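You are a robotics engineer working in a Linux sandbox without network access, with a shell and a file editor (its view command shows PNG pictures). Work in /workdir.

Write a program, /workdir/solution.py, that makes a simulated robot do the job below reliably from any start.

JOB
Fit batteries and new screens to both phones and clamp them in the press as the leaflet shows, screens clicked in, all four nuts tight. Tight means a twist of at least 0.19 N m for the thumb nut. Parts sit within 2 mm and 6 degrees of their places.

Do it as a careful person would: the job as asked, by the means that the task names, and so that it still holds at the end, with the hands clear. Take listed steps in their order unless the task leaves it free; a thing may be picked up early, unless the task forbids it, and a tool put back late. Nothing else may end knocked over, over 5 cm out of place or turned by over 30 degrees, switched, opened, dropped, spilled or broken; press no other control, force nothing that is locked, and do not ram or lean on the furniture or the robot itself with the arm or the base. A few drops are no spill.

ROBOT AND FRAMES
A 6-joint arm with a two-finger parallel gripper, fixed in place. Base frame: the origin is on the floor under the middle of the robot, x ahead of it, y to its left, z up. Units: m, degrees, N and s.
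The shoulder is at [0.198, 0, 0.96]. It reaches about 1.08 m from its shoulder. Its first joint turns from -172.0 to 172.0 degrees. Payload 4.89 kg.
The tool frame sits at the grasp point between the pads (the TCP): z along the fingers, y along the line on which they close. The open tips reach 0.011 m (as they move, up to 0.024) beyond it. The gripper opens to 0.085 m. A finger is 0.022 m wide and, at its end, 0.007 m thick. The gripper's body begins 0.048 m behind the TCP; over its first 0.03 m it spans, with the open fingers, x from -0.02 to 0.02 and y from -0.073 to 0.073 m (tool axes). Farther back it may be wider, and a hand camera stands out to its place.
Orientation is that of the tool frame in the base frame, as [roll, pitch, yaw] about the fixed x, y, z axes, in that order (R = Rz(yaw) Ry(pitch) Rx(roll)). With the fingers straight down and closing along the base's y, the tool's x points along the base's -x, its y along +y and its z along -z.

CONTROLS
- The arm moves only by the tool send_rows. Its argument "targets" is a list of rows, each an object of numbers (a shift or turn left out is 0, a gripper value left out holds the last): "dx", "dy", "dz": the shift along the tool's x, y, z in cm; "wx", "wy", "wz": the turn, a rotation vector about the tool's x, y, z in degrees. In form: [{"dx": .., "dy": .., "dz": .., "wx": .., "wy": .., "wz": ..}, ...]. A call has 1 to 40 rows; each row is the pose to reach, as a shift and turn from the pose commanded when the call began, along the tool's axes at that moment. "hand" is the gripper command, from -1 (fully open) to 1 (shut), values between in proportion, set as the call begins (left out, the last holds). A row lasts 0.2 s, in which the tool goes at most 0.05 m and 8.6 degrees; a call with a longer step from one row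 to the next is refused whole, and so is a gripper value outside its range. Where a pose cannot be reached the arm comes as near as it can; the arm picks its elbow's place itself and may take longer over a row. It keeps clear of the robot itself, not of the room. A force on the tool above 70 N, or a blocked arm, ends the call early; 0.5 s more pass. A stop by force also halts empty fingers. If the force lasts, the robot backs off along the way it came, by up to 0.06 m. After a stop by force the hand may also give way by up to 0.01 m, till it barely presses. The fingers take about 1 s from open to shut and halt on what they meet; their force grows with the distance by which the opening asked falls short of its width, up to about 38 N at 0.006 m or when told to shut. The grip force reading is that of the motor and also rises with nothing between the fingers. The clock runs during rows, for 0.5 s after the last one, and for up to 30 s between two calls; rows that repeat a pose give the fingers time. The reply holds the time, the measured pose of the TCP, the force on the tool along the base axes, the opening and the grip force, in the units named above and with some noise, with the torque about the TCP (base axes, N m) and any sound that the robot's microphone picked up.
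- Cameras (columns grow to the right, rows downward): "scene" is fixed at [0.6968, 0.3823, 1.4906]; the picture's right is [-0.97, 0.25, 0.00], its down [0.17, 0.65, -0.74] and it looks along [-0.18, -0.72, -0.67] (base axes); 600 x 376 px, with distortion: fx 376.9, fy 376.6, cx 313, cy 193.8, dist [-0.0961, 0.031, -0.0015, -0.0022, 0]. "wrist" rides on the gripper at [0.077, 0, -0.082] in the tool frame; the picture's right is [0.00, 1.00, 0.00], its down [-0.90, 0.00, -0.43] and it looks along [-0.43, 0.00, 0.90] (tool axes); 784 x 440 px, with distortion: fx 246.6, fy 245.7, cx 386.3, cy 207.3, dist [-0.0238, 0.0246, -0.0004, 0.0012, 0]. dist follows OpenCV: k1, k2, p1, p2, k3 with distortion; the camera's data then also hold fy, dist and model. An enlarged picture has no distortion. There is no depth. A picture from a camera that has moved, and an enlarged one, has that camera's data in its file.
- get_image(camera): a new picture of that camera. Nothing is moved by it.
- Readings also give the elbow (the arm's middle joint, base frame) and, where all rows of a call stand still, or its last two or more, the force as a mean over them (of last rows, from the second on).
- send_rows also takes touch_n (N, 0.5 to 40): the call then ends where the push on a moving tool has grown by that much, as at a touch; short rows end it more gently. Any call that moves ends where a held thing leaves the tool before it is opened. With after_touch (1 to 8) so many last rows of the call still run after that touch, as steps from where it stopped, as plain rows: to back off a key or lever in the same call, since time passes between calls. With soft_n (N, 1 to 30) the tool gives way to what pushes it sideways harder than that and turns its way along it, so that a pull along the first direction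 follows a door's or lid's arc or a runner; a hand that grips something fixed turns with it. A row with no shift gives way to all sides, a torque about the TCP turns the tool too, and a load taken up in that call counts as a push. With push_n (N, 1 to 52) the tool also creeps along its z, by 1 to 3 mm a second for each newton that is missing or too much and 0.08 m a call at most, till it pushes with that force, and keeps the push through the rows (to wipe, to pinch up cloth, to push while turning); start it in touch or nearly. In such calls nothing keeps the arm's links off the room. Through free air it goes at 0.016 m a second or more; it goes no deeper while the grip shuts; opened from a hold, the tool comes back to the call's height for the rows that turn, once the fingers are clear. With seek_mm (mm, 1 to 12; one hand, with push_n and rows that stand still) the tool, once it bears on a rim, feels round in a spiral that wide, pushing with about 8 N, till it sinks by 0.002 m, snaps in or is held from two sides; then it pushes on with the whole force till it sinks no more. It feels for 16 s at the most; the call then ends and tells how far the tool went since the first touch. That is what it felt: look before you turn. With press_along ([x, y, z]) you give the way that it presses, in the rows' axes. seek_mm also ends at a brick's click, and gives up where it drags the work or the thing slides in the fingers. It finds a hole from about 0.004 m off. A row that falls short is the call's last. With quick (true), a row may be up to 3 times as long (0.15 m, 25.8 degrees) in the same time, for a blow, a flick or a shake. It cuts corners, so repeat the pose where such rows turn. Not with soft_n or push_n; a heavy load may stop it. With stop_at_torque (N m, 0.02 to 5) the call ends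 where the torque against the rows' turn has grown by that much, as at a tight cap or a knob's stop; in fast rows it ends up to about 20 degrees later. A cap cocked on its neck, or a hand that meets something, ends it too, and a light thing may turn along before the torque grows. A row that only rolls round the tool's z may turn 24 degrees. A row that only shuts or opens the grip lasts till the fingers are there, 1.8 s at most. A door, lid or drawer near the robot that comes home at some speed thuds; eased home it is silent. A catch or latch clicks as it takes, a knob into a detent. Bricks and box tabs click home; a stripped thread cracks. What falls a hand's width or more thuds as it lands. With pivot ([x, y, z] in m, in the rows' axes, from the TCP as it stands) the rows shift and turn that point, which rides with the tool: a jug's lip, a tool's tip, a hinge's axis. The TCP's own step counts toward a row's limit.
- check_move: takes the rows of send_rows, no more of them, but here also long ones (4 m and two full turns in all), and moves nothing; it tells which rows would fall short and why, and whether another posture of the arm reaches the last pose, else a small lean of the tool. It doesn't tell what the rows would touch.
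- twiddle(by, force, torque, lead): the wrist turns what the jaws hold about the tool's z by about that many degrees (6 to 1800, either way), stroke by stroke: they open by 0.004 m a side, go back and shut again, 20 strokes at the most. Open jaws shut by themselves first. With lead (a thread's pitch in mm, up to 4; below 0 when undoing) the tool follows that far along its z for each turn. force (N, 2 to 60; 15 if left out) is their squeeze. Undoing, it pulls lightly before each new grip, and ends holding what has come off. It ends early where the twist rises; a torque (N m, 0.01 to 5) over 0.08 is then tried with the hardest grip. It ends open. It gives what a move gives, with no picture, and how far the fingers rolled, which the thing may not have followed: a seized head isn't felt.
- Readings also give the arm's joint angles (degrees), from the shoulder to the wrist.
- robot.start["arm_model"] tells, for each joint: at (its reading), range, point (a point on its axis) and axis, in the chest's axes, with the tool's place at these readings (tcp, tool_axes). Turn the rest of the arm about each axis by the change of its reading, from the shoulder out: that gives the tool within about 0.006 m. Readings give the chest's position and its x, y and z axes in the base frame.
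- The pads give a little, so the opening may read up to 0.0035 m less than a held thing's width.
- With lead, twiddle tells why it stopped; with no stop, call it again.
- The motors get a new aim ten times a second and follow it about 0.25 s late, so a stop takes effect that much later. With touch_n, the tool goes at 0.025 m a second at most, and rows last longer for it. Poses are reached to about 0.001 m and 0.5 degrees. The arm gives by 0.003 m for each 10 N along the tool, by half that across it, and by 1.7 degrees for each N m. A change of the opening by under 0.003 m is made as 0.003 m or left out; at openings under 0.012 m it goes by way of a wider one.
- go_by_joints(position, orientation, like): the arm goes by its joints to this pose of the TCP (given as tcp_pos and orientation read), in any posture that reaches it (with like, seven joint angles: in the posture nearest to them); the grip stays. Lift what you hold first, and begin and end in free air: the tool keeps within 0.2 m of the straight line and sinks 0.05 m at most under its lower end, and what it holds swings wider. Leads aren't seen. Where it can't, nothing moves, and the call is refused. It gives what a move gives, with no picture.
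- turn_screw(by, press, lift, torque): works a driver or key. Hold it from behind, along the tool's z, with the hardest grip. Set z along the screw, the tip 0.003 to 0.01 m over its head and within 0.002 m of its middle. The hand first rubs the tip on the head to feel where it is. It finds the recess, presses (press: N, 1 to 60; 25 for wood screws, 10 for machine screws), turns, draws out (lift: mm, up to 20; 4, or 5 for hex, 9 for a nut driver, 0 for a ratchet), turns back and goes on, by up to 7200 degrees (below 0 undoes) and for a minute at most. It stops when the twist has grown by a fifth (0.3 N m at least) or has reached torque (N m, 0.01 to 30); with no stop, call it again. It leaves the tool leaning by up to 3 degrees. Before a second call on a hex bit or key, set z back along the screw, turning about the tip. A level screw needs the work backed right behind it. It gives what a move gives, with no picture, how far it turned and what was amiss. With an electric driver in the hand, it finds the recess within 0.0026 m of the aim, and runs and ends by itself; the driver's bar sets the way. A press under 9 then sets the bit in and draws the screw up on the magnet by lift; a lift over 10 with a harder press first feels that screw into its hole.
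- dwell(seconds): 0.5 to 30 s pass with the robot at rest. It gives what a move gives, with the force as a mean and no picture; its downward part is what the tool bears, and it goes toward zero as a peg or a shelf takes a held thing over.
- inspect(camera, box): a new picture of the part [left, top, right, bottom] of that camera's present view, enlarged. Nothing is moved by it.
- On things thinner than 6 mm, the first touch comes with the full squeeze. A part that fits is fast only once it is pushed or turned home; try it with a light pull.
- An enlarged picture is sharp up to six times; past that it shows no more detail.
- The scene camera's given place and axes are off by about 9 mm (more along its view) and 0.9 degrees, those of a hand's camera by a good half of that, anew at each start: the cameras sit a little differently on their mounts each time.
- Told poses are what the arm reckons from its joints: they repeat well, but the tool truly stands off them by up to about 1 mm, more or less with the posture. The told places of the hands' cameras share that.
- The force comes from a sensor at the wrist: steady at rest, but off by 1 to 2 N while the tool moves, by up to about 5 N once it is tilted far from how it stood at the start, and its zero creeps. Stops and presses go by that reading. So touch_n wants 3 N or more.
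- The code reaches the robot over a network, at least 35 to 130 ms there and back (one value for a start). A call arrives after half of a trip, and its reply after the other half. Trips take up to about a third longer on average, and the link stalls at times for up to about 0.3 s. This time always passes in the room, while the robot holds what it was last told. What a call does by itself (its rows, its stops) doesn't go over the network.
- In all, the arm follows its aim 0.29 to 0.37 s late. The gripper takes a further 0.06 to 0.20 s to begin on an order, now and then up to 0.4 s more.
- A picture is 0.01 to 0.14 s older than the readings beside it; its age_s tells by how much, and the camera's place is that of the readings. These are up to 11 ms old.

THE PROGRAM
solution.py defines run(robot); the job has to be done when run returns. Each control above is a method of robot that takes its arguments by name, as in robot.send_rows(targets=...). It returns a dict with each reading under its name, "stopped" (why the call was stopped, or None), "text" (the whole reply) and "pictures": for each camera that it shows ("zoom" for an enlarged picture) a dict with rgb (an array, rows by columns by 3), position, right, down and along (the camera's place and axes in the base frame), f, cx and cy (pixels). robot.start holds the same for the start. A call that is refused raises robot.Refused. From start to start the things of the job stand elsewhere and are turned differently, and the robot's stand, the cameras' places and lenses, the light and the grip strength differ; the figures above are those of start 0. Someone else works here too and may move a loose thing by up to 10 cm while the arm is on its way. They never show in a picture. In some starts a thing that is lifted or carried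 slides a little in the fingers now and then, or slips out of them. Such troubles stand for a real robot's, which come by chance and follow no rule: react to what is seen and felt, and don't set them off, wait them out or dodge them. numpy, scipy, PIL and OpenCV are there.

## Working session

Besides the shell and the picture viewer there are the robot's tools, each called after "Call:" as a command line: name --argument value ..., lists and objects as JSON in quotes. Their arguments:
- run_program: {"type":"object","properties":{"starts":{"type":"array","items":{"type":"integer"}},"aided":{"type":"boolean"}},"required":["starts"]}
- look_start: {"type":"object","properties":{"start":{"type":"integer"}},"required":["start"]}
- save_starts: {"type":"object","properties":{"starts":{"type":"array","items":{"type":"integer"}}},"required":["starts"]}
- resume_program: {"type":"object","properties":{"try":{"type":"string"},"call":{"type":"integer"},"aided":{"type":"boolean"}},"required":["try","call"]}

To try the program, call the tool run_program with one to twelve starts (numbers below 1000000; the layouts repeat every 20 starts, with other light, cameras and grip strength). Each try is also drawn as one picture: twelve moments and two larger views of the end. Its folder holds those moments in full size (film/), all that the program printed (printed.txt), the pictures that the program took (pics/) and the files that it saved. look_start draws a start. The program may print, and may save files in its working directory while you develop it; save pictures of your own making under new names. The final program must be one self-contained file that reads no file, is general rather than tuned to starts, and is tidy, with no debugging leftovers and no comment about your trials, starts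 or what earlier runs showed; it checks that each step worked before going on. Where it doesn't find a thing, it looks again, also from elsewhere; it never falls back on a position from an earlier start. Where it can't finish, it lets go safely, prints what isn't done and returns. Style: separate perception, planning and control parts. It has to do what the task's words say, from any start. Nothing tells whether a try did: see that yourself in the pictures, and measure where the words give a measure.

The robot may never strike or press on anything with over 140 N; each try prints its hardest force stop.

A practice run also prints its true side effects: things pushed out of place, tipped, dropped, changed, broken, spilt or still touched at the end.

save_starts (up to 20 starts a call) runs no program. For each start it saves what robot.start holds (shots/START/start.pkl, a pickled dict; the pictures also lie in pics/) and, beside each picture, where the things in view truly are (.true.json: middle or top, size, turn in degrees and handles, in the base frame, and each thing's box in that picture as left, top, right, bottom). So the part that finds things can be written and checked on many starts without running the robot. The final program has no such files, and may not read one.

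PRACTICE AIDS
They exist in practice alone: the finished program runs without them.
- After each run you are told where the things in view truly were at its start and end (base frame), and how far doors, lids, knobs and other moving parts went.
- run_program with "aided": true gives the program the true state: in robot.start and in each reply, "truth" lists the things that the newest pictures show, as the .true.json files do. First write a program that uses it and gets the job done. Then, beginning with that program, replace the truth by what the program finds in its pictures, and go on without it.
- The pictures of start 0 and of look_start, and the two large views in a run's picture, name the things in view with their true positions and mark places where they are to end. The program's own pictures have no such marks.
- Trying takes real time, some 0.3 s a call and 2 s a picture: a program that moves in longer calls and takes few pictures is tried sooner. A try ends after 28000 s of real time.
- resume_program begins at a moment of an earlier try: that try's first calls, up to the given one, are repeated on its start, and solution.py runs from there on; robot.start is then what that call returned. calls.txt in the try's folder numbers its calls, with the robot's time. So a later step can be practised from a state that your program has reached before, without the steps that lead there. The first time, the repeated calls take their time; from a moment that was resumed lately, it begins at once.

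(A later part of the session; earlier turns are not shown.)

```bash
cd /workdir && cat src/d_planning.py
```

```text
# ======================================================================================
# Planning
# ======================================================================================

class Reach:
    """Tells from the lengths of the arm's links which tool poses it can take with its elbow still bent."""
    MARGIN = 14.0

    def __init__(self, start):
        model = start["arm_model"]
        points, axes = 1000 * np.array(model["point"]), np.array(model["axis"])
        self.hub = 1000 * np.array(start["chest position"]) + points[0]
        self.sideways = (points[5] - points[0]) @ axes[1]
        self.stretch = sum(length(np.cross(points[b] - points[a], axes[1])) for a, b in ((1, 3), (3, 4)))
        self.wrist = abs((points[6] - points[5]) @ axes[5])
        self.hand = abs((1000 * np.array(model["tcp"]) - points[5]) @ axes[6])

    def allows(self, pose):
        wrist = pose.p - self.hand * pose.R[:, 2] - self.hub
        bearing = np.arctan2(wrist[1], wrist[0]) - np.arcsin(self.sideways / max(length(wrist[:2]), 200.0))
        normal = np.array([-np.sin(bearing), np.cos(bearing), 0])
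        forearm_end = wrist - self.wrist * unit(np.cross(pose.R[:, 2], normal))
        return length(np.cross(forearm_end, normal)) < self.stretch - self.MARGIN


class Solid:
    """A convex obstacle: a box in the frame `pose`, which one more plane may cut."""

    def __init__(self, pose, xs, ys, zs, cut=None):
        self.frame, self.corners = pose.inverse(), pose @ box_corners(xs, ys, zs)
        self.normals = np.r_[np.eye(3), -np.eye(3), [cut] if cut else np.zeros((0, 3))]
        self.limits = np.array([max(xs), max(ys), max(zs), -min(xs), -min(ys), -min(zs)] + [0] * bool(cut))

    @staticmethod
    def of(part, pose):
        x, y, z = part.corners()[-1]
        return Solid(pose, (-x, x), (-y, y), (0, z))

    def distances(self, points):
        return ((self.frame @ points) @ self.normals.T - self.limits).max(axis=1)


def clearance(tool, spheres, solids):
    """The least distance of the solids from spheres (rows of x, y, z and radius) in the tool's frame."""
    centres = tool @ spheres[:, :3]
    return min((solid.distances(centres) - spheres[:, 3]).min() for solid in solids)


def overhang(tool, spheres):
    """How far spheres in the tool's frame reach under the TCP."""
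    return (spheres[:, 3] - spheres[:, :3] @ tool.R[2]).max()


NO_LOAD = np.zeros((0, 3))


def whole_hand(gap, load=NO_LOAD):
    """Spheres for the hand with its fingers and the points of what it holds."""
    return np.r_[hand_spheres(gap), np.pad(np.r_[finger_points(gap), load], ((0, 0), (0, 1)))]


class Bench:
    """What is known of the things on the bench."""
    FAR = 2000.0

    def __init__(self, press):
        self.press, self.leaflet = press, None
        self.loose = []         # sightings of parts that are still to be fitted
        self.done = []          # steps

    @property
    def heading(self):
        """The tool's heading for work at the press."""
        return self.press.yaw + 270

    def seat(self, step):
        return self.press @ Pose(step.place)

    def fingertips_at(self, point, swing=0.0):
        """The upright tool pose with the shut fingertips at a point of the press's frame."""
        return self.press @ Pose(np.add(point, (0, 0, tip_reach(0))), pointing_down(270 + swing))

    def is_loose(self, seen):
        """Whether a sighting is of something else than a part that is fitted, or drawn on the leaflet."""
        offsets = [self.seat(step).p - seen.pose.p for step in self.done if seen.part in SHAPES[step.part]]
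        drawn = min(solid.distances(seen.pose.p[None])[0] for solid in self.tall_solids()) < -12
        return not drawn and all(length(offset[:2]) > 0.3 * seen.part.size[0] for offset in offsets)

    def is_stray(self, seen):
        """Whether a sighting is of a loose part that has not been seen there before."""
        return self.is_loose(seen) and not any(seen.is_at(other) for other in self.loose if other.is_sure)

    def offset(self, step, seen):
        """The level shift that would bring a part to its place; None unless it lies nearly there."""
        miss = self.seat(step).inverse() @ seen.pose
        aligned = miss.tilt < 10 and (abs(miss.yaw) < 6 or not step.part.symmetry)
        nearly = seen.part is step.part and aligned and length(miss.p[:2]) < 6 and abs(miss.p[2]) < 8
        return (self.seat(step).p - seen.pose.p) * (1, 1, 0) if nearly else None

    def note(self, sightings):
        self.loose = distinct(self.loose + [seen for seen in sightings if self.is_loose(seen)])

    def forget(self, seen):
        self.loose = [other for other in self.loose if not seen.is_at(other)]

    def low_solids(self):
        """The press, and the parts on and beside it."""
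        x, y = PRESS_SIZE[0] / 2, PRESS_SIZE[1] / 2
        solids = [Solid(self.press, (-x, x), (-y, y), (MAT_LEVEL, 0))]
        solids += [Solid(self.press @ Pose((*stud, 0)), (-3, 3), (-3, 3), (0, STUD_HEIGHT)) for stud in STUDS]
        solids += [Solid(self.press @ Pose((bay, 0, 0)), np.multiply(xs, side), np.multiply(ys, end), zs)
                   for bay, side, end, (xs, ys, zs) in product(BAYS, (-1, 1), (-1, 1), GUIDES)]
        solids += [Solid.of(step.part, self.seat(step)) for step in self.done]
        return solids + [Solid.of(seen.part, seen.pose) for seen in self.loose if seen.is_sure]

    def tall_solids(self):
        """The walls, the next workplace and the leaflet."""
        far, slope = self.FAR, np.radians(LEAFLET_SLOPE)
        solids = [Solid(self.press, (BENCH_END, far), (-far, far), (-far, far)),
                  Solid(self.press, (-far, far), (BENCH_BACK, far), (-far, far)),
                  Solid(self.press, (-far, NEIGHBOUR[0]), (NEIGHBOUR[1], far), (-far, 250))]
        if self.leaflet is not None:
            solids.append(Solid(self.leaflet, (-LEAFLET_WIDTH / 2 - 3, LEAFLET_WIDTH / 2 + 3), (-3, 300),
                                (-40, LEAFLET_HEIGHT * np.sin(slope) + 5), cut=(0, -np.sin(slope), np.cos(slope))))
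        return solids


class Relief:
    """The height of everything round a part, apart from the part itself."""
    CELL, RADIUS = 1.0, 260.0

    def __init__(self, bench, seen, view):
        self.frame, solids = bench.press.inverse(), bench.low_solids()
        self.corner = (self.frame @ seen.pose.p - self.RADIUS) * (1, 1, 0)
        rows, columns = np.indices((int(2 * self.RADIUS / self.CELL),) * 2)
        own = seen.pose @ seen.part.corners()
        levels = ground_levels(view, bench.press, self.corner + self.CELL * np.dstack([columns, rows, 0 * rows]),
                               [own] + [solid.corners for solid in solids])
        self.heights = np.maximum(levels + bench.press.p[2], min(bench.press.p[2] + MAT_LEVEL, own[:, 2].min()))
        for solid in solids:
            covered = cv2.fillConvexPoly(np.zeros(rows.shape, np.uint8), cv2.convexHull(self.cells(solid.corners)), 1) > 0
            self.heights[covered] = np.maximum(self.heights[covered], solid.corners[:, 2].max())

    def cells(self, points):
        return ((self.frame @ points - self.corner)[:, :2] / self.CELL).round().astype(np.int32)

    def depths(self, points):
        """How far each point lies under the surface."""
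        columns, rows = self.cells(points).clip(0, len(self.heights) - 1).T
        return self.heights[rows, columns] - points[:, 2]


@dataclass
class Grasp:
    tool: Pose
    part: Pose                          # with its x axis along the line on which the fingers close
    opening: float
    lean: float                         # of the tool against the part
    pinch: bool = False                 # with the corners of the fingertips, pressed on the ground
    way_in: np.ndarray = None           # the last stretch of the approach, from where the fingertips are still over the part


class Planner:
    """Chooses where the tool goes: within reach, and clear of the press, the leaflet and the surroundings."""
    LEEWAY = 1.0                # how far the relief may be wrong
    OVERTURN = (55, -35)        # leans that are a quarter turn apart, with the camera still off the bench

    def __init__(self, reach, camera, bench):
        self.reach, self.camera, self.bench = reach, camera, bench
        self.failed = []        # tool poses of grasps that came to nothing

    def failures_at(self, seen):
        return sum(length((tool.p - seen.pose.p)[:2]) < seen.part.size[1] / 2 + 15 for tool in self.failed)

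    def viewpoint(self, target, distance, swing, lean, slant):
        """A tool pose from which the camera sees the target: as asked for, or else as nearly so as can be."""
        tall, low, hand = self.bench.tall_solids(), self.bench.low_solids(), whole_hand(FULL_GAP)
        changes = product(range(-90, 91, 15), range(-45, 41, 5))
        for more_swing, more_lean in sorted(changes, key=lambda change: abs(change[0]) + 5 * abs(change[1])):
            tool = self.camera.stand_to_see(target, self.bench.heading + swing + more_swing, lean + more_lean, slant, distance)
            sight = np.linspace(target, (tool @ self.camera.mount).p, 12)[1:]
            if (abs(swing + more_swing) <= 90 and self.reach.allows(tool) and clearance(tool, hand, tall + low) > 12
                    and min(solid.distances(sight).min() for solid in tall) > 5):
                return tool
        return None

    def grasp(self, seen, relief, overturn=False):
        """The best way to take a part, or to take it so that it can be given a quarter turn; None if there is none."""
        options = []
        for cost, grasp in [*self.grips(seen, overturn), *(self.pinches(seen) if seen.part is WASHER else ())]:
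            off_heading = abs(wrap(grasp.tool.yaw - self.bench.heading))
            if off_heading < 125:
                options.append((cost + 0.02 * off_heading + 0.15 * (abs(grasp.lean) + grasp.tool.tilt), grasp))
        best, least, solids = None, np.inf, (self.bench.low_solids(), self.bench.tall_solids())
        for cost, grasp in sorted(options, key=lambda option: option[0]):
            if cost >= least:
                break
            cost += self.fit_grasp(grasp, seen, relief, *solids)
            if cost < least:
                best, least = grasp, cost
        return best

    def grips(self, seen, overturn):
        """The grasps with the part deep between the fingers, each with a cost."""
        part, (width, extent, height) = seen.part, seen.part.size
        swings = range(-180, 180, 15) if part.symmetry == 0 else (0,) if part.is_slab else (0, 180)
        attitudes = product(swings, self.OVERTURN if overturn else range(-30, 31, 5))
        if overturn and part is LYING_NUT:
            attitudes = zip(swings, self.OVERTURN)
        elif part is WASHER and seen.pose.tilt > 5:
            attitudes = product(swings, range(-60, 61, 10))
        shifts = np.linspace(-1, 1, 9) * min(extent / 2 - 10, 52) if part.is_slab else (0, -3, 3, -6, 6)
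        for (swing, lean), shift, spare in product(attitudes, shifts, (12, 7, 4)):
            R = pointing_down(270 + swing, lean)
            tips = turn("z", swing) @ (0, shift, height / 2) + R[:, 2] * (height / 2 - part.tips)
            tool = seen.pose @ Pose(tips - R[:, 2] * tip_reach(width), R)
            facing = seen.pose @ Pose.level((0, 0, 0), 0 if part.symmetry else swing)
            yield 12 * abs(shift) / extent + 0.25 * (12 - spare), Grasp(tool, facing, width + spare, lean)

    def pinches(self, seen):
        """The grasps for a thin disc that lies flat, each with a cost."""
        opening = seen.part.size[0] + 6
        for swing, lean in product(range(-180, 180, 15), (-15, 15, -28, 28)):
            R = pointing_down(270 + swing, lean)
            tool = seen.pose @ Pose(-R @ (11.5 * np.sign(-R[2, 0]), 0, tip_reach(opening)), R)
            facing = seen.pose @ Pose.level((0, 0, 0), swing)
            yield 6 - 5 * self.failures_at(seen), Grasp(tool, facing, opening, lean, pinch=True)

    def fit_grasp(self, grasp, seen, relief, low, tall):
        """Raise a grasp until the fingers are free; return what is to be said against it, as a cost."""
        (width, _, height), across = seen.part.size, grasp.tool.R[:, 1]
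        up = unit((0, 0, 1) - across * across[2])
        sweep = np.concatenate([finger_points(gap) for gap in (grasp.opening + 2, width + 3, width)])
        sweep[:, 0] *= 1.1
        lift = 0.0
        for _ in range(2):
            lift += max(0.0, relief.depths(grasp.tool.shifted(lift * up) @ sweep).max() - self.LEEWAY) / up[2]
        tool = grasp.tool = grasp.tool.shifted(lift * up)
        along, _, depth = tool.inverse() @ (seen.pose @ (0, 0, height / 2))
        deep = tip_reach(width) - depth > seen.part.bite - 0.05 * height and (abs(along) < 9 or seen.part.is_slab)
        if not (lift < 1.5 if grasp.pinch else deep):
            return np.inf
        if not (self.reach.allows(tool) and self.reach.allows(tool.raised(90))):
            return np.inf
        near = clearance(tool, hand_spheres(grasp.opening), low)
        far = clearance(tool, whole_hand(grasp.opening), tall)
        if min(near, far) < 2:
            return np.inf
        grasp.way_in = up * (((seen.pose @ seen.part.edges.points) @ up).max() - ((tool @ sweep) @ up).min() + 4)
        tried = sum(length((tool.inverse() @ failed).twist()) < 9 for failed in self.failed)
        return 0.8 * lift + 0.5 * max(0, 6 - near) + 0.7 * max(0, 15 - far) + 10 * tried

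    def drag(self, seen, relief):
        """The shift that is likely to free a slab for the fingers."""
        pose, (width, extent, _) = seen.pose, seen.part.size
        if pose.tilt > 4:
            return -14 * unit(pose.R[:, 2] * (1, 1, 0))
        underside = pose @ patch((3 - width / 2, width / 2 - 3), (3 - extent / 2, extent / 2 - 3), 0, 24)
        beside = pose @ np.concatenate([patch((side * (width / 2 + 3), side * (width / 2 + 14)), (-25, 25), 0, 8)
                                        for side in (-1, 1)])

        def is_free(shift):
            on_bench = (self.bench.press.inverse() @ (pose.p + shift))[1] > BENCH_FRONT + 60
            return on_bench and relief.depths(underside + shift).max() < 2.5

        directions = [turn("z", self.bench.press.yaw + angle)[:, 0] for angle in range(0, 360, 15)]
        shifts = [shift for direction in directions for shift in takewhile(is_free, np.outer(range(4, 170, 4), direction))]
        return min(shifts, key=lambda shift: np.mean(relief.depths(beside + shift) > 2.5) + 0.001 * length(shift), default=None)

    def parking(self, load, lean):
        """A tool pose with this lean that holds a load (points in the tool's frame) just over free mat."""
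        solids, best, most = self.bench.low_solids(), None, 3.0
        room = np.r_[hand_spheres(60), np.pad(load, ((0, 0), (0, 1)), constant_values=18)]
        for x, swing in product((0, -40, 40, -80, 80), (-90, 90)):
            tool = Pose(R=pointing_down(self.bench.heading + swing, lean))
            tool = tool.shifted(self.bench.press @ (x, -165, 0) - tool @ load.mean(axis=0))
            tool = tool.at_height(self.bench.press.p[2] + MAT_LEVEL + 5 + overhang(tool, whole_hand(SHUT, load)))
            free = min(clearance(tool, room, solids), 25) - 0.02 * abs(x)
            if self.reach.allows(tool) and free > most:
                best, most = tool, free
        return best

    def travel_height(self, tool, load=NO_LOAD):
        """The height at which the hand and its load pass over all that is on the press."""
        nuts_on = any(step.part is NUT for step in self.bench.done)
        return self.bench.press.p[2] + (56 if nuts_on else 44) + overhang(tool, whole_hand(SHUT, load))

    def route(self, start, goal, load=NO_LOAD):
        """Poses that lead from start to goal, over the press and round the front of the leaflet."""
        bench, height = self.bench, max(self.travel_height(pose, load) for pose in (start, goal))

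        def way_out(pose):
            poses = [pose.at_height(max(pose.p[2], height))]
            if bench.leaflet is not None:
                depth = (bench.leaflet.inverse() @ pose.p)[1] + 70 - 0.55 * (poses[0].p[2] - height)
                if depth > 0:
                    poses.append(poses[0].shifted(-depth * bench.leaflet.R[:, 1]))
            return poses

        if length((goal.p - start.p)[:2]) < 6 and length((start.inverse() @ goal).twist()[3:]) < 6:
            return [goal]
        out, back = way_out(start), way_out(goal)[::-1]
        if abs(wrap(start.yaw - bench.heading) - wrap(goal.yaw - bench.heading)) > 140:
            out.append(Pose((out[-1].p + back[0].p) / 2, pointing_down(bench.heading)))
        return without_repeats([start] + out + back + [goal])

    def low_route(self, start, goal, gap, load):
        """A route that stays low until the hand or its load meets with something."""
        hand, solids = whole_hand(gap, load), self.bench.low_solids() + self.bench.tall_solids()
        poses = [start.at_height(max(start.p[2], self.bench.press.p[2] + 13 + overhang(start, hand)))]
        for corner in self.route(start, goal, load):
            way = [Pose(point, start.R) for point in np.linspace(poses[-1].p, corner.at_height(poses[-1].p[2]).p, 50)]
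            free = list(takewhile(lambda pose: clearance(pose, hand, solids) > 5, way))
            poses += free[-1:]
            if len(free) < len(way):
                break
        return without_repeats([start] + poses + self.route(poses[-1], goal, load))


def without_repeats(poses):
    """The poses that follow the first, less those that repeat the one before."""
    return [b for a, b in zip(poses, poses[1:]) if length((a.inverse() @ b).twist()) > 0.5]
```

```bash
cd /workdir && cat src/e_control.py
```

```text
# ======================================================================================
# Control
# ======================================================================================

class Arm:
    """Moves the tool to poses in the base frame.

    Rows count from the commanded pose, which the readings show only to about a millimetre, so
    that pose is reckoned from the rows sent and corrected by the readings in a Kalman filter.
    """
    SCATTER = np.array([0.32] * 3 + [0.15] * 3) ** 2
    MAX_ROWS = 40

    def __init__(self, robot):
        self.robot = robot
        self.latched = False    # whether the last screen that was heard snapped in, and didn't pop out
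        self.take_reading(robot.start)

    def take_reading(self, reply):
        """Start the reckoning afresh from a reply."""
        self.reply = reply
        self.aim, self.doubt = self.pose, np.diag(2 * self.SCATTER)

    @property
    def pose(self):
        return Pose(1000 * np.array(self.reply["tcp_pos"]), turn("xyz", self.reply["orientation"]))

    @property
    def gap(self):
        return 1000 * self.reply["finger_gap"]

    @property
    def force(self):
        return np.array(self.reply.get("mean force", self.reply["wrist_force"]), float)

    @property
    def twist(self):
        """The torque with which the tool is resisted in a clockwise turn, seen from above."""
        return -self.reply["ft_torque"][2]

    @property
    def holds(self):
        return self.reply["grip_force"] > 4 and self.gap > 5

    def listen(self, reply):
        heard = str(reply.get("heard", ""))
        if "snap" in heard or "pop" in heard:
            self.latched = heard.rfind("snap") > heard.rfind("pop")

    def send(self, poses, gap=None, **options):
        """Run one row for each pose; tell whether the call was stopped."""
        steps = [(self.aim.inverse() @ pose).twist().round(1) for pose in poses]
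        rows = [dict(zip(("dx", "dy", "dz", "wx", "wy", "wz"), map(float, [*step[:3] / 10, *step[3:]])))
                for step in steps]
        if gap is not None:
            options["hand"] = float(np.clip(1 - 2 * gap / FULL_GAP, -1, 1))
        reply = self.robot.send_rows(targets=rows, **options)
        self.listen(reply)
        stop = reply["stopped"] or ("out of reach" if "short by" in reply["text"] else None)
        if stop and "as much as was asked" in stop and "push_n" not in options and length(steps[-1][:3]) > 0:
            self.reply = reply
            way = self.aim.R @ steps[-1][:3] / length(steps[-1][:3])
            self.aim = Pose(self.aim.p + way * (way @ (self.pose.p - self.aim.p)), self.aim.R)
            self.doubt[:3, :3] += np.outer(way, way) * self.SCATTER[0]
        elif stop or "push_n" in options:
            self.take_reading(reply)
        else:
            self.reply = reply
            self.reckon(steps[-1])
        return bool(stop)

    def reckon(self, step):
        shift = self.aim.R @ step[:3]
        self.aim = self.aim @ Pose.from_twist(step)
        spread = np.eye(6)
        spread[:3, 3:] = np.radians(np.cross(np.eye(3), shift)).T
        self.doubt = spread @ self.doubt @ spread.T + np.diag(0.01 * self.SCATTER)
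        moved = np.array([length(shift[:2]) > 3] * 2 + [abs(shift[2]) > 3] + [length(step[3:]) > 1.5] * 3)
        if moved.any():
            error = Pose(self.pose.p - self.aim.p, self.pose.R @ self.aim.R.T).twist()
            seen = np.eye(6)[moved]
            gain = self.doubt @ seen.T @ np.linalg.inv(seen @ self.doubt @ seen.T + np.diag(self.SCATTER[moved]))
            fix = Pose.from_twist(gain @ error[moved])
            self.aim = Pose(self.aim.p + fix.p, fix.R @ self.aim.R)
            self.doubt -= gain @ seen @ self.doubt

    def move(self, goal, step=40.0, **options):
        """Go straight to a pose, `step` millimetres a row; tell whether the way was cut short."""
        while True:
            way = (self.aim.inverse() @ goal).twist()
            count = max(1, int(np.ceil(max(length(way[:3]) / step, length(way[3:]) / 8.0))))
            poses = [self.aim @ Pose.from_twist(way * row / count) for row in range(1, min(count + 1, self.MAX_ROWS))]
            if self.send(poses + poses[-1:], **options):
                return True
            if count < self.MAX_ROWS:
                return False

    def grip(self, gap):
        self.send([self.aim] * 3, gap=gap)

    def lower(self, goal, force=6.0):
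        """Creep to a pose; tell whether something was touched on the way."""
        return self.move(goal, step=1.0, touch_n=force)

    def roll(self, angle, step, **options):
        """Turn about the tool's axis, `step` degrees a row; tell whether the turn was cut short."""
        angles = np.linspace(0, angle, int(np.ceil(abs(angle) / step)) + 1)[1:]
        return self.send([self.aim @ Pose.level((0, 0, 0), a) for a in (*angles, angle)], **options)


@dataclass
class Hold:
    """How a part lies in the tool's frame, and the pose that the camera makes out for it then."""
    part: Part
    pose: Pose
    look: Pose

    @property
    def load(self):
        return self.pose @ self.part.corners()


class Hand:
    """Feels, takes, carries and sets down parts."""
    PECKS = [(0, 0), (0, 0)] + [size * turn("z", angle)[:2, 0] for size in (1.0, 2.0) for angle in (90, 270, 0, 180)]

    def __init__(self, arm, camera, planner):
        self.arm, self.camera, self.planner, self.bench = arm, camera, planner, planner.bench

    def go(self, goal, **options):
        """Travel through free air; tell whether the tool got there."""
        return not any(self.arm.move(pose, **options) for pose in self.planner.route(self.arm.aim, goal))

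    def touch(self, tool, rise, fall):
        """Set the shut fingertips on what they meet between `rise` over a tool pose and `fall` under it."""
        self.go(tool.at_height(max(tool.p[2] + rise, self.planner.travel_height(tool))), gap=SHUT)
        if self.arm.move(tool.raised(rise), step=5.0, touch_n=5.0):
            self.arm.move(self.arm.aim.raised(3))
        return self.arm.lower(tool.raised(-fall), force=3.5)

    def feel(self, place, height, doubt=3.0, rub=0.0):
        """By how much the top at a place of the press's frame exceeds a height, after rubbing it in a circle."""
        tool = self.bench.fingertips_at((*place, height))
        if self.touch(tool, doubt + 2, doubt + 3):
            pressing = self.arm.aim.raised(-2.5)
            circle = [pressing.shifted(offset) for offset in ring(2 * rub, 0, 12)] if rub else []
            self.arm.send([pressing] * 2 + circle + circle[:1] + [pressing] * 2)
        felt = self.arm.pose.p[2] - tool.p[2]
        self.arm.move(self.arm.aim.at_height(self.planner.travel_height(tool)))
        return felt

    def click(self, place, height):
        """Press at a place of the press's frame until a screen snaps in; tell whether it did."""
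        tool = self.bench.fingertips_at((*place, height))
        if not self.arm.latched and self.touch(tool, 5, 4):
            for _ in range(12):
                if self.arm.latched or self.arm.force[2] > 50:
                    break
                self.arm.send([self.arm.aim.raised(-2)] * 3)
            self.arm.move(tool.raised(15), step=8.0)
        return self.arm.latched

    def drag(self, seen, shift):
        """Slide a slab along under the shut fingertips."""
        top = seen.pose @ (0, 0, seen.part.size[2])
        if self.touch(Pose(top + (0, 0, tip_reach(0)), pointing_down(self.bench.heading)), 9, 5):
            self.arm.send([self.arm.aim.raised(-1.5)] * 2)
            self.arm.move(self.arm.aim.shifted(shift), step=min(4.5, length(shift) / 3), push_n=6.0, touch_n=18.0)
        self.arm.move(self.arm.aim.raised(15))

    def take(self, seen, grasp, confirm):
        """Take a part that has been seen; return how it lies in the fingers, or None if that failed."""
        part, pose, width = seen.part, grasp.part, seen.part.size[0]
        if not self.go(grasp.tool.shifted(grasp.way_in).raised(8), gap=grasp.opening):
            self.planner.failed.append(grasp.tool)
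            return None
        if confirm:
            pose = self.spot(part, pose)[0]
            if pose is None:
                return None
        tool = pose @ grasp.part.inverse() @ grasp.tool
        self.arm.move(tool.shifted(grasp.way_in))
        if grasp.pinch:
            self.pinch(tool, width)
        else:
            self.close_on(part, pose, tool, grasp.opening)
        if not self.arm.holds or abs(self.arm.gap - width + 1) > 2.5:
            self.arm.grip(grasp.opening)
            self.planner.failed.append(grasp.tool)
            return None
        pose = pose.shifted(-(self.arm.pose.inverse() @ pose.p)[1] * self.arm.pose.R[:, 1])
        resting, look = self.spot(part, pose)
        hold = Hold(part, *(self.arm.pose.inverse() @ (found or pose) for found in (resting, look)))
        self.arm.move(self.arm.aim.raised(12), step=6.0)
        return hold if self.arm.holds else None

    def close_on(self, part, pose, tool, opening):
        """Lower the open fingers round a part, and close them if they get deep enough."""
        width, _, height = part.size
        if self.arm.move(tool, step=2.5, touch_n=5.0):
            self.arm.move(self.arm.aim.raised(max(0.0, tip_reach(width) - tip_reach(opening) - self.planner.LEEWAY)))
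        if tip_reach(width) - (self.arm.pose.inverse() @ pose @ (0, 0, height / 2))[2] > part.bite - 0.1 * height - 0.3:
            self.arm.grip(width - part.squeeze)

    def pinch(self, tool, width):
        """Press the fingertips on the ground beside a thin part, and close them little by little."""
        self.arm.lower(tool.raised(-3), force=3.5)
        self.arm.send([self.arm.aim.raised(-3)] * 2)
        for spare in (3, 0, -3, -6):
            self.arm.grip(width + spare)

    def spot(self, part, pose):
        """Look at a part close by; return its pose on the plane of the pose expected, and the pose as it looks."""
        view = self.camera.shoot(pose @ part.corners(10))
        seen = recognise([view], part, pose, (3, 3, 1, 0.3, 0.3, 3), least=0.55)
        return (on_plane(view, seen, pose), seen.pose) if seen else (None, None)

    def measure(self, hold):
        """Look whether the part has slid in the fingers; return how it lies now."""
        part, view = hold.part, self.camera.shoot(self.arm.pose @ hold.pose @ hold.part.corners(10))
        best = recognise([view], part, view.tool @ hold.look, (0.5, 0.5, 0.3, 0.3, 0.1, 0.3), least=0.5)
        for shift, pitch in ((0, 0), (6, 0), (-6, 0), (0, 7), (0, -7), (14, 0), (-14, 0), (0, 15), (0, -15)):
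            if best and best.is_sure:
                break
            guess = view.tool @ hold.look @ Pose((0, shift, 0), turn("x", pitch))
            seen = recognise([view], part, guess, (1, 5, 2, 4 if part.symmetry else 0.3, 0.1, 0.5), least=0.55)
            if seen and (best is None or seen.agreement > best.agreement + 0.15):
                best = seen
        look = view.tool.inverse() @ best.pose if best else hold.look
        slide = (hold.look.inverse() @ look).twist()
        if length(slide[:3]) < 0.8 and length(slide[3:]) < 1.0:
            return hold
        return Hold(part, look @ hold.look.inverse() @ hold.pose, look)

    def carry(self, hold, tool):
        """Bring the held part over a tool pose, a small part low over the bench; tell whether it is still held."""
        start, load = self.arm.aim, hold.load
        goal = tool.at_height(max(tool.p[2], self.planner.travel_height(tool, load)))
        if hold.part.size[0] < 40:
            poses = self.planner.low_route(start, goal, self.arm.gap, load)
        else:
            poses = self.planner.route(start, goal, load)
        return not any(self.arm.move(pose, step=25.0) for pose in poses) and self.arm.holds

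    def release(self, hold):
        self.arm.grip(hold.part.size[0] + 5.5)
        self.arm.move(self.arm.aim.raised(25))

    def place(self, step, hold):
        """Set the held part in its place and let go; tell whether it got there in the fingers."""
        seat = self.bench.seat(step)
        if not step.part.symmetry:
            seat = seat @ Pose.level((0, 0, 0), self.bench.heading - (seat @ hold.pose.inverse()).yaw)
        if not self.carry(hold, seat.raised(step.entry) @ hold.pose.inverse()):
            return False
        for offset in self.PECKS if step.on_stud else self.PECKS[:2]:
            hold = self.measure(hold)
            tool = seat @ Pose((*offset, 0)) @ hold.pose.inverse()
            self.arm.move(tool.at_height(max(self.arm.aim.p[2], tool.p[2] + step.entry)))
            if not self.arm.move(tool.raised(step.entry), step=5.0, touch_n=6.0):
                self.arm.lower(tool.raised(-2))
            if not self.arm.holds:
                return False
            if self.arm.pose.p[2] - tool.p[2] < step.slack:
                self.release(hold)
                return True
            self.arm.move(self.arm.aim.at_height(max(self.arm.aim.p[2], tool.p[2] + step.entry) + 2), step=4.0)
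        return False

    def set_down(self, hold, lean):
        """Put the held part on the mat with the tool at this lean, or else where the tool is."""
        tool = self.planner.parking(hold.load, lean)
        if tool is not None and self.carry(hold, tool):
            self.arm.move(tool.raised(4), step=10.0)
        self.let_go()

    def let_go(self):
        """Lower whatever is held until it rests on something, and open."""
        if self.arm.holds:
            self.arm.move(self.arm.aim.raised(-120), step=2.5, touch_n=5.0)
            self.arm.grip(self.arm.gap + 9)
            self.arm.move(self.arm.aim.raised(25))


class Spanner:
    """Turns the thumb nuts with the fingers."""
    OPENING, STROKE = 35.0, 9       # the stroke in facets

    def __init__(self, hand):
        self.hand, self.arm, self.bench = hand, hand.arm, hand.bench
        self.swings = {}            # for each nut, the tool's swing at which the fingers lie on its facets

    def play(self, step, expected):
        """Feel how far a nut stands over the place where it is tight."""
        return expected + self.hand.feel(step.place[:2], NUT_SEAT + NUT.size[2] + expected)

    def grasp_at(self, step, play, swing):
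        return self.bench.fingertips_at((*step.place[:2], NUT_SEAT + play + 4), swing)

    def straddle(self, step, play, swing):
        """Lower the open fingers round a nut, at the swing nearest to this one that meets its facets."""
        swing += wrap((self.swings.get(step, swing) - swing) * 360 / FACET) * FACET / 360
        tool = self.grasp_at(step, play, swing)
        self.hand.go(tool.raised(16), gap=self.OPENING)
        self.arm.move(tool, step=2.5, touch_n=5.0)
        return swing

    def let_go(self, step):
        self.swings[step] = wrap(self.arm.pose.yaw - self.bench.heading)
        self.arm.grip(self.OPENING)

    def spin(self, step, play, facets):
        """Turn a nut by so many of its facets: down while it is free, or up."""
        sense = int(np.sign(facets))
        strokes = [sense * min(self.STROKE, abs(facets) - done) for done in range(0, abs(facets), self.STROKE)]
        swing = self.straddle(step, play, strokes[0] * FACET / 2) if strokes else 0
        for count, stroke in enumerate(strokes):
            if count:
                self.arm.roll(wrap(self.arm.aim.yaw - self.bench.heading) - swing, 22)
                self.arm.move(self.grasp_at(step, play, swing))
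            self.arm.grip(NUT.size[0] - 4 if sense > 0 else SHUT)
            self.arm.roll(stroke * FACET, 22 if sense > 0 else 8, stop_at_torque=0.15 if sense > 0 else 1.0)
            self.let_go(step)
            play -= stroke * FACET / 360 * THREAD_PITCH

    def nip(self, step):
        """Turn a nut on by a facet, or until it is tight; return by how many degrees it went and the twist that it bore."""
        swing = self.straddle(step, 0.0, FACET / 2)
        idle = self.arm.twist
        self.arm.grip(SHUT)
        tight = self.arm.roll(FACET, 2.2, stop_at_torque=max(0.05, TIGHTENING_TORQUE - (self.arm.twist - idle)))
        twist = self.arm.twist - idle
        self.let_go(step)
        return min(FACET, swing - self.swings[step]) if tight else FACET, twist
```

```bash
cd /workdir && cat src/f_job.py; cat tmp/hooks.py tmp/inject.py tmp/stop.py build.sh tmp/ed.py
```

```text
# ======================================================================================
# Looking round
# ======================================================================================

def look_for_press(arm, camera):
    mat = find_mat(arm.robot)
    bearing = np.degrees(np.arctan2(*(arm.aim.p if mat is None else mat)[1::-1]))
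    arm.move(arm.aim.at_height(max(arm.aim.p[2], BENCH_HEIGHT + 320)), gap=FULL_GAP)
    for swing in (0, -25, 25, -50, 50, -80, 80):
        outwards = turn("z", bearing + swing)[:, 0]
        arm.move(Pose(560 * outwards + (0, 0, BENCH_HEIGHT + 340), pointing_down(bearing + swing + 180, 8)))
        press = find_press(camera.shoot(), (*(650 * outwards[:2]), BENCH_HEIGHT), 450)
        if press is not None:
            return Pose.level(press.p, press.yaw)
    raise Trouble("the press was not found")


class Scout:
    """Takes the camera round the bench."""
    WIDE = [(x, y, 390, 0) for x, y in ((-330, -90), (-330, 140), (0, 100), (330, 140), (330, -90), (0, -100))]
    CLOSE = [(x, y, 290, 25) for x, ys in ((-440, (-130, 60, 250)), (-220, (250, 60, -130)), (0, (-130, 60)),
                                           (220, (-130, 60, 250)), (440, (250, 60, -130))) for y in ys]

    def __init__(self, hand):
        self.hand, self.arm, self.camera, self.bench = hand, hand.arm, hand.camera, hand.bench

    def look_for_leaflet(self):
        for x, lean in ((0, -35), (-80, -27), (80, -27)):
            self.arm.move(self.camera.stand_to_see(self.bench.press @ (x, 220, 70), self.bench.heading, lean, 13, 400))
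            self.bench.leaflet = find_leaflet(self.camera.shoot(), self.bench.press)
            if self.bench.leaflet is not None:
                return
        self.bench.leaflet = self.bench.press @ Pose((0, 140, MAT_LEVEL))      # as near as there is room for it

    def calibrate(self):
        """Look at the press from many places and feel its height, to find where it is and where the camera sits."""
        bench, matches = self.bench, []

        def observe(*stations):
            for x, y, z, swing in stations:
                self.hand.go(bench.fingertips_at((x, y, z), swing), gap=FULL_GAP)
                view = self.camera.shoot(bench.press @ box_corners((-90, 90), (-65, 65), [0]))
                seen = find_press(view, bench.press.p, 130)
                if seen:
                    matches.append(Matches(view, LABELS, seen, 1.0))
            if len(matches) < 4:
                raise Trouble("the press could not be seen well enough")
            bench.press = self.camera.calibrate(matches, bench.press)

        observe((0, 0, 220, 0), (0, 0, 220, -90), (0, 0, 90, -90), (0, 0, 90, 90), (0, 0, 220, 90), (0, -60, 150, 0))
        bench.press = bench.press.raised(self.hand.feel((0, 0), 0.0, doubt=20.0))
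        observe((0, 0, 60, 0), (-52, 60, 45, 0), (52, 60, 45, 0), (52, 0, 45, 0), (-52, 0, 45, 0))

    def look(self, target, distance, points, swing, lean, slant):
        """A picture of the points, from a distance to the target; None if there is no place to take it from."""
        tool = self.hand.planner.viewpoint(target, distance, swing, lean, slant)
        if tool is None or not self.hand.go(tool, gap=FULL_GAP):
            return None
        return self.camera.shoot(points)

    def look_down_on(self, part, pose, margin, swing=0.0, more_slant=0.0):
        """A picture of a part at a pose and a margin round it, taken with the tool upright if that can be."""
        distance = 135 + 0.35 * part.size[1] + 0.6 * max(margin, 25)
        slant = max(0.0, np.degrees(np.arctan2(part.size[1] / 2 + margin, distance)) - 15) + more_slant
        return self.look(pose @ (0, 0, part.size[2]), distance, pose @ part.corners(margin), swing, 0, slant)

    def scan(self, parts, centre, distance, swing, levels=(-5,)):
        """Look over the bench round a point and note the parts of these kinds."""
        press, half = self.bench.press, 0.46 * distance
        ends = Pose.level(centre, press.yaw + swing) @ box_corners([0], (-half, half), [0])
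        view = self.look(centre, distance, ends, swing, 13, 13)
        for level in levels if view else ():
            self.bench.note(search(view, parts, centre, 1.7 * half, press.p[2] + level, press.yaw))
        if view and parts == (NUT,):
            self.bench.note([Sighting(NUT, Pose.level(spot, press.yaw).raised(-10), 0.5, view)
                             for spot in brass_spots(view, press.p[2])])

    def survey(self, parts, stations, enough=lambda: False):
        for x, y, distance, swing in stations:
            if not enough():
                self.scan(parts, self.bench.press @ (x, y, 0), distance, swing)

    def examine(self, part, pose, margin, levels, swing, wanted):
        """Look from two places for a part round a pose, at these levels over it."""
        views = [view for slant in (0, 25) if (view := self.look_down_on(part, pose, margin, swing, slant))]
        if not views:
            return None
        return study(views, SHAPES[part], pose.p, part.size[1] / 2 + margin, pose.p[2] + np.array(levels),
                     self.bench.press.yaw, wanted)

    def inspect(self, step):
        """The part of this step at its place; None if it isn't seen there."""
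        part, seat = step.part, self.bench.seat(step)
        view = self.look_down_on(part, seat, 12)
        seen = view and recognise([view], part, seat, (2, 2, 0.5, 0.5, 0.5, 2), least=0.7)
        return seen or self.examine(part, seat, 15, (0,), 0, self.bench.is_loose)

    def locate(self, step, attempt):
        """A loose part for this step, seen from close by. After a first attempt it is sought under the hand."""
        bench, part, swing = self.bench, step.part, (0, 0, 0, 45, -45)[attempt % 5]
        spot = Pose.level(self.arm.pose.p if attempt else bench.seat(step).p, bench.press.yaw).at_height(bench.press.p[2])

        def rumours():
            return [seen for seen in bench.loose if seen.part in SHAPES[part]]

        def follow(rumour):
            bench.forget(rumour)
            seen = self.examine(part, rumour.pose, 25, (0,), swing, bench.is_loose)
            if seen:
                bench.forget(seen)
            return seen

        if attempt:
            stray = self.examine(part, spot, 90, (-10, 4, 20), swing, bench.is_stray)
            if stray and (seen := follow(stray)):
                return seen
            self.scan((part,), spot.p, 330, 0, levels=(MAT_LEVEL, RIB_LEVEL, 14))
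        for stations in (self.WIDE, self.CLOSE, self.WIDE, ()):
            while rumours():
                seen = follow(min(rumours(), key=lambda seen: length(seen.pose.p - spot.p) + 400 * (not seen.is_sure)))
                if seen:
                    return seen
            self.survey((part,), stations, enough=lambda: any(seen.is_sure for seen in rumours()))
        raise Trouble(f"no {part.name} was found")


# ======================================================================================
# The job
# ======================================================================================

class Job:
    ATTEMPTS = 12
    PAIRS = (STEPS[-4:-2], STEPS[-2:])      # the nuts of each plate

    def __init__(self, robot):
        self.robot, self.arm = robot, Arm(robot)
        self.camera = Camera(robot, self.arm)
        self.bench = self.planner = self.hand = self.scout = self.spanner = None
        self.to_do = [f"fit the {step}" for step in STEPS] + [f"tighten the {step}" for step in STEPS[-4:]]

    def set_up(self):
        self.bench = Bench(look_for_press(self.arm, self.camera))
        self.planner = Planner(Reach(self.robot.start), self.camera, self.bench)
        self.hand = Hand(self.arm, self.camera, self.planner)
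        self.scout, self.spanner = Scout(self.hand), Spanner(self.hand)
        self.scout.look_for_leaflet()
        self.scout.calibrate()
        self.scout.survey(PARTS, Scout.WIDE)

    def assemble(self):
        for step in STEPS:
            self.fit_part(step)
            self.bench.done.append(step)
            self.to_do.pop(0)

    def fit_part(self, step):
        placed, before = False, None
        if step.part in SCREENS:
            self.arm.latched = False
        for attempt in range(self.ATTEMPTS):
            seen = self.scout.locate(step, attempt)
            fell_into_place = not placed and self.bench.offset(step, seen) is not None
            unmoved = before is not None and length(seen.pose.p - before.pose.p) < 3
            placed, before = fell_into_place or self.bring(step, seen, confirm=not unmoved), seen
            if placed and self.settle(step):
                return
        raise Trouble(f"the {step} could not be fitted")

    def bring(self, step, seen, confirm):
        """Take a part to its place, or else make it lie better for the next attempt; tell whether it was placed."""
        planner, relief = self.planner, Relief(self.bench, seen, seen.view)
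        overturn = seen.part is not step.part and planner.grasp(seen, relief, overturn=True)
        grasp = overturn or planner.grasp(seen, relief)
        if seen.part.is_slab and (grasp is None or planner.failures_at(seen) >= 2):
            self.free(seen)
            return False
        hold = grasp and self.hand.take(seen, grasp, confirm and abs(grasp.lean) <= 30)
        if not hold:
            return False
        if seen.part is step.part and abs(grasp.lean) <= 30 and self.hand.place(step, hold):
            return True
        if self.arm.holds:
            self.hand.set_down(hold, sum(planner.OVERTURN) - grasp.lean if overturn else np.clip(grasp.lean, -35, 55))
        return False

    def free(self, seen):
        """Drag a slab to where the fingers can get at it."""
        view = self.scout.look_down_on(seen.part, seen.pose, 130) or seen.view
        shift = self.planner.drag(seen, Relief(self.bench, seen, view))
        self.planner.failed.clear()
        if shift is not None:
            self.hand.drag(seen, shift)

    def settle(self, step):
        """Check by eye and by touch that a part is home, and ease it in if it nearly is; tell whether it is."""
        part, rubbed = step.part, False
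        for _ in range(4):
            seen = self.scout.inspect(step)
            shift = self.bench.offset(step, seen) if seen else np.zeros(3) if step.on_stud else None
            if shift is None:
                return False
            if length(shift) > step.tolerance and not step.on_stud:
                self.hand.drag(seen, shift)
            elif part in SCREENS:
                return self.hand.click(*step.probe)
            elif -0.8 < (error := self.hand.feel(*step.probe)) < (0.35 if step.may_catch and not rubbed else 0.7):
                return True
            elif error > 0 and step.may_catch:
                self.hand.feel(*step.probe, rub=2.0)
                rubbed = True
            elif abs(error) > 1.3:
                return False
        return False

    def clamp(self):
        for pair in self.PAIRS:
            for _ in range(3):
                self.run_down(pair)
                leader = self.tighten(pair)
                if self.arm.latched:
                    break
                self.ease_off(pair, leader)
            else:
                raise Trouble("a screen keeps popping out under its plate")
            del self.to_do[:2]

    def run_down(self, pair):
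        """Spin both nuts of a plate down to the same height, a little short of tight."""
        facets_per_mm, plays = 360 / FACET / THREAD_PITCH, [pair[0].place[2] - NUT_SEAT] * 2
        for _ in range(5):
            plays = [self.spanner.play(step, play) for step, play in zip(pair, plays)]
            if abs(plays[0] - plays[1]) > 0.35:
                plays = [np.median([play] + [self.spanner.play(step, play) for _ in range(2)]) for step, play in zip(pair, plays)]
            if abs(plays[0] - plays[1]) <= 0.35:
                plays = [np.mean(plays)] * 2
            goal = 1.6 if max(plays) > 2.5 else 0.6
            for step, play in zip(pair, plays):
                self.spanner.spin(step, play, max(0, round((play - goal) * facets_per_mm)))
            if goal < 1:
                return
            plays = [goal] * 2
        raise Trouble(f"the {pair[int(np.argmax(plays))]} or its fellow does not run down")

    def tighten(self, pair):
        """Nip both nuts by turns, the looser one first, until neither gives; return the one that was tight first."""
        turned, proof, k, leader = [FACET, FACET], [0, 0], 0, None
        for _ in range(70):
            turned[k], twist = self.spanner.nip(pair[k])
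            leader = leader or (pair[k] if turned[k] < FACET else None)
            if turned[k] < 4:
                proof[k] += 3 if twist > PROOF_TORQUE else 1
                k = 1 - k if proof[1 - k] < 3 else k
            else:
                proof = [0, 0]
                k = 1 - k if turned[1 - k] >= turned[k] else k
            if min(proof) >= 3:
                return leader
        raise Trouble(f"the {pair[k]} does not get tight")

    def ease_off(self, pair, leader):
        """Loosen a plate that has come down askew, and click the screen under it in again."""
        for step in pair:
            self.spanner.spin(step, 0.0, -18 if step is leader else -14)
        self.hand.click((pair[0].place[0], 0), NUT_SEAT - WASHER.size[2])

    def withdraw(self):
        """Let go of what is held and take the hand clear."""
        if self.hand is not None:
            self.hand.let_go()
            self.hand.go(self.bench.fingertips_at((0, -40, 170)), gap=FULL_GAP)


def run(robot):
    job = Job(robot)
    try:
        job.set_up()
        job.assemble()
        job.clamp()
    except (Trouble, robot.Refused) as trouble:
        print(f"Stopped: {trouble}. Still to do: {'; '.join(job.to_do)}.")
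    job.withdraw()
import pickle as _pk, time as _time, traceback as _tb
np.set_printoptions(precision=2,suppress=True,linewidth=220)
_LOG=[]; _TAG=['']; _F=open('trace.txt','w'); _S=[None]; _J=[None]
def _say(*a): print(*a,file=_F,flush=True)
_STD=('clock','tcp_pos','orientation','wrist_force','ft_torque','finger_gap','grip_force','joint angles','elbow','chest position','chest axes',"joints allow a turn about the tool's z of",'mean force')
_LAST={}
def _watch(out,s,P):
    res=[]
    if P is None: return res
    tcp=Pose(1000*np.array(out['tcp_pos']),turn('xyz',out['orientation']))
    for t in out.get('truth') or []:
        c=1000*np.array(t['centre'])
        if out['grip_force']>4 and out['finger_gap']>0.005 and length(c-tcp@(0,0,20))<22 and abs(1000*t['size'][0]-1000*out['finger_gap'])<4:
            res.append(f"| {t['name'][:6]} {(tcp.inverse()@c).round(0)} t{t.get('tilt')}")
    return res
class _Spy:
    def __init__(s,r): s.r=r; s.start=r.start; s.Refused=r.Refused; s.truth=r.start.get('truth'); s.n=0; _S[0]=s; s.clock=0
    def __getattr__(s,name):
        f=getattr(s.r,name)
        def g(**kw):
            out=f(**kw); s.n+=1
            if name=='inspect':
                s.truth=out.get('truth')
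                _LOG.append(dict(tag=_TAG[0],call=s.n,camera=kw['camera'],picture={k:v for k,v in out['pictures']['zoom'].items() if k!='rgb'},truth=s.truth))
                _say(f'    #{s.n} picture {len(_LOG)-1}')
            else:
                s.clock=out['clock']
                extra=[l.replace("the force on the tool changed by as much as was asked; the commanded pose now lies on the row's line, as far along as the tool got",'touch') for l in out['text'].split('\n') if l.split(':')[0] not in _STD and not l.startswith('truth')]
                p=1000*np.array(out['tcp_pos']); P=_J[0].bench.press if _J[0] and _J[0].bench else None
                if P is not None: p=P.inverse()@p
                tr=_watch(out,s,P)
                _say(f"    #{s.n} {out['clock']} {name[:4]} {({k:(round(v,2) if isinstance(v,float) else v) for k,v in kw.items() if k!='targets'})} p{p.round(1)} F{np.array(out.get('mean force',out['wrist_force'])).round(1)} T{out['ft_torque'][2]} gap {out['finger_gap']*1000:.1f}/{out['grip_force']}",*(['!!']+extra if extra else []),*tr)
            return out
        return g
def _fmt(x):
    P=_J[0].bench.press
    if isinstance(x,Pose): return str((P.inverse()@x).twist().round(1))
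    if isinstance(x,Grasp): return f'lean {x.lean} swing {wrap(x.tool.yaw-_J[0].bench.heading):.0f} tips {(x.part.inverse()@(x.tool@(0,0,tip_reach(x.opening-12)))).round(1)} open {x.opening}'
    if isinstance(x,float): return f'{x:.2f}'
    if isinstance(x,Sighting): return f'<{x.part.name} {(P.inverse()@x.pose).twist()} {x.agreement:.2f}>'
    if isinstance(x,Part): return x.name
    if isinstance(x,Hold): return f'{x.pose.twist()[:3]} look {(x.pose.inverse()@x.look).twist()}'
    if isinstance(x,Step): return str(x)
    if isinstance(x,(list,tuple)): return '['+', '.join(_fmt(y) for y in x[:6])+']'
    if isinstance(x,(View,)) or callable(x): return '.'
    return str(x.round(1) if isinstance(x,np.ndarray) else x)
def _trace(cls,name):
    f=getattr(cls,name)
    def g(self,*a,**k):
        old=_TAG[0]; _TAG[0]=name+' '+(a[0].part.name if a and isinstance(a[0],(Sighting,Hold)) else _fmt(a[0]) if a and isinstance(a[0],(Part,Step)) else ''); tag=_TAG[0]; t=_time.time(); n=len(_LOG)
        _say(f'> {tag} #{_S[0].n}',*([_fmt(a[1]),a[2]] if name=='examine' else [_fmt(a[1])] if name in ('drag','set_down','take') else []))
        try: out=f(self,*a,**k)
        finally: _TAG[0]=old
        if name=='examine' and len(_LOG)>n: _LOG[n].update(examine=(a[0].name,(a[1].p,a[1].R),a[2],a[3],len(_LOG)-n,out and (out.part.name,(out.pose.p,out.pose.R),out.agreement)))
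        _say(f'< {tag}:',_fmt(out),f'({_time.time()-t:.0f}s)'); return out
    setattr(cls,name,g)
for _c,_ns in ((Scout,'look_for_leaflet calibrate scan examine inspect'),(Hand,'feel click drag take measure place set_down'),(Spanner,'spin nip play'),(Job,'fit_part bring free settle run_down tighten ease_off')):
    for _n in _ns.split(): _trace(_c,_n)
_shoot=Camera.shoot
def _shoot2(self,*a,**k):
    v=_shoot(self,*a,**k); _LOG[-1].update(tool=(v.tool.p,v.tool.R),gap=self.arm.gap); return v
Camera.shoot=_shoot2
_rec=recognise
def recognise(view,part,guess,*a,**k):
    out=_rec(view,part,guess,*a,**k)
    if not _TAG[0].startswith(('scan','examine')):
        _LOG[-1].setdefault('fits',[]).append((part.name,(guess.p,guess.R),out and (out.pose.p,out.pose.R),out and out.agreement))
        _say('      fit',out and ((guess.inverse()@out.pose).twist(),round(float(out.agreement),2)))
    return out
_init=Job.__init__
def _init2(self,robot): _J[0]=self; _init(self,_Spy(robot))
Job.__init__=_init2
def _dump(job):
    b=job.bench
    _pk.dump(dict(start={k:v for k,v in job.robot.start.items() if k!='truth'},log=_LOG,error=job.camera.error,press=b and (b.press.p,b.press.R),leaflet=b and b.leaflet and (b.leaflet.p,b.leaflet.R)),open('log.pkl','wb'))
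_run=run
def run(robot):
    t0=_time.time()
    try: _run(robot)
    except Exception as e:
        _say(_tb.format_exc()); print('CRASH',repr(e))
    finally:
        _dump(_J[0]); print(len(_J[0].to_do),'left; wall',round(_time.time()-t0),'latched',_J[0].arm.latched)
import random as _rnd
_CH={'washer':0.6,'nut':0.7}; _DEF=0.25; _R=[None]; _DONE=set()
_carry=Hand.carry
def _carry2(self,hold,tool):
    if _R[0] is None: _R[0]=_rnd.Random(int(abs(self.bench.press.p[0])*1000)+_SEED)
    r=_R[0]; n=len(self.bench.done)
    if n in _DONE or r.random()>_CH.get(hold.part.name,_DEF):
        _DONE.add(n); return _carry(self,hold,tool)
    _DONE.add(n)
    start, load = self.arm.aim, hold.load
    goal = tool.at_height(max(tool.p[2], self.planner.travel_height(tool, load)))
    poses = self.planner.low_route(start, goal, self.arm.gap, load) if hold.part.size[0] < 40 else self.planner.route(start, goal, load)
    d=[length(b.p-a.p) for a,b in zip([start]+poses,poses)]; at=r.random()*sum(d)
    for p,l in zip(poses,d):
        if at>l: self.arm.move(p,step=25.0); at-=l; continue
        way=(self.arm.aim.inverse()@p).twist(); a0=self.arm.aim
        self.arm.move(a0@Pose.from_twist(way*max(0,at-50)/l),step=25.0)
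        self.arm.move(a0@Pose.from_twist(way*min(l,at+50)/l),step=25.0,gap=hold.part.size[0]+7)
        self.arm.grip(hold.part.size[0]+7); self.arm.move(self.arm.aim.raised(3)); self.arm.grip(hold.part.size[0]-hold.part.squeeze) if self.arm.pose.p[2]-self.bench.press.p[2]>200 else None
        break
    _say('INJECT',hold.part.name,_fmt(self.arm.pose)); return False
Hand.carry=_carry2
_SEED=1
_fit=Job.fit_part
def _fit2(self,step):
    if len(self.bench.done)>=_STOP: raise Trouble('enough')
    _fit(self,step)
Job.fit_part=_fit2
Job.ATTEMPTS=3
_STOP=3
#!/bin/bash
# build.sh [tail files...] : joins the parts into solution.py
cd /workdir; cat src/[a-z]_*.py "$@" > solution.py; cat src/[a-z]_*.py > tmp/sol.py

def sub(f,a,b,n=1):
    f='/workdir/src/'+f; s=open(f).read(); assert s.count(a)>=1,(f,a); open(f,'w').write(s.replace(a,b) if n==0 else s.replace(a,b,n))
def block(f,start,end,new):
    f='/workdir/src/'+f; s=open(f).read(); i=s.index(start); j=s.index(end,i+1) if end else len(s); open(f,'w').write(s[:i]+new+s[j:])
```

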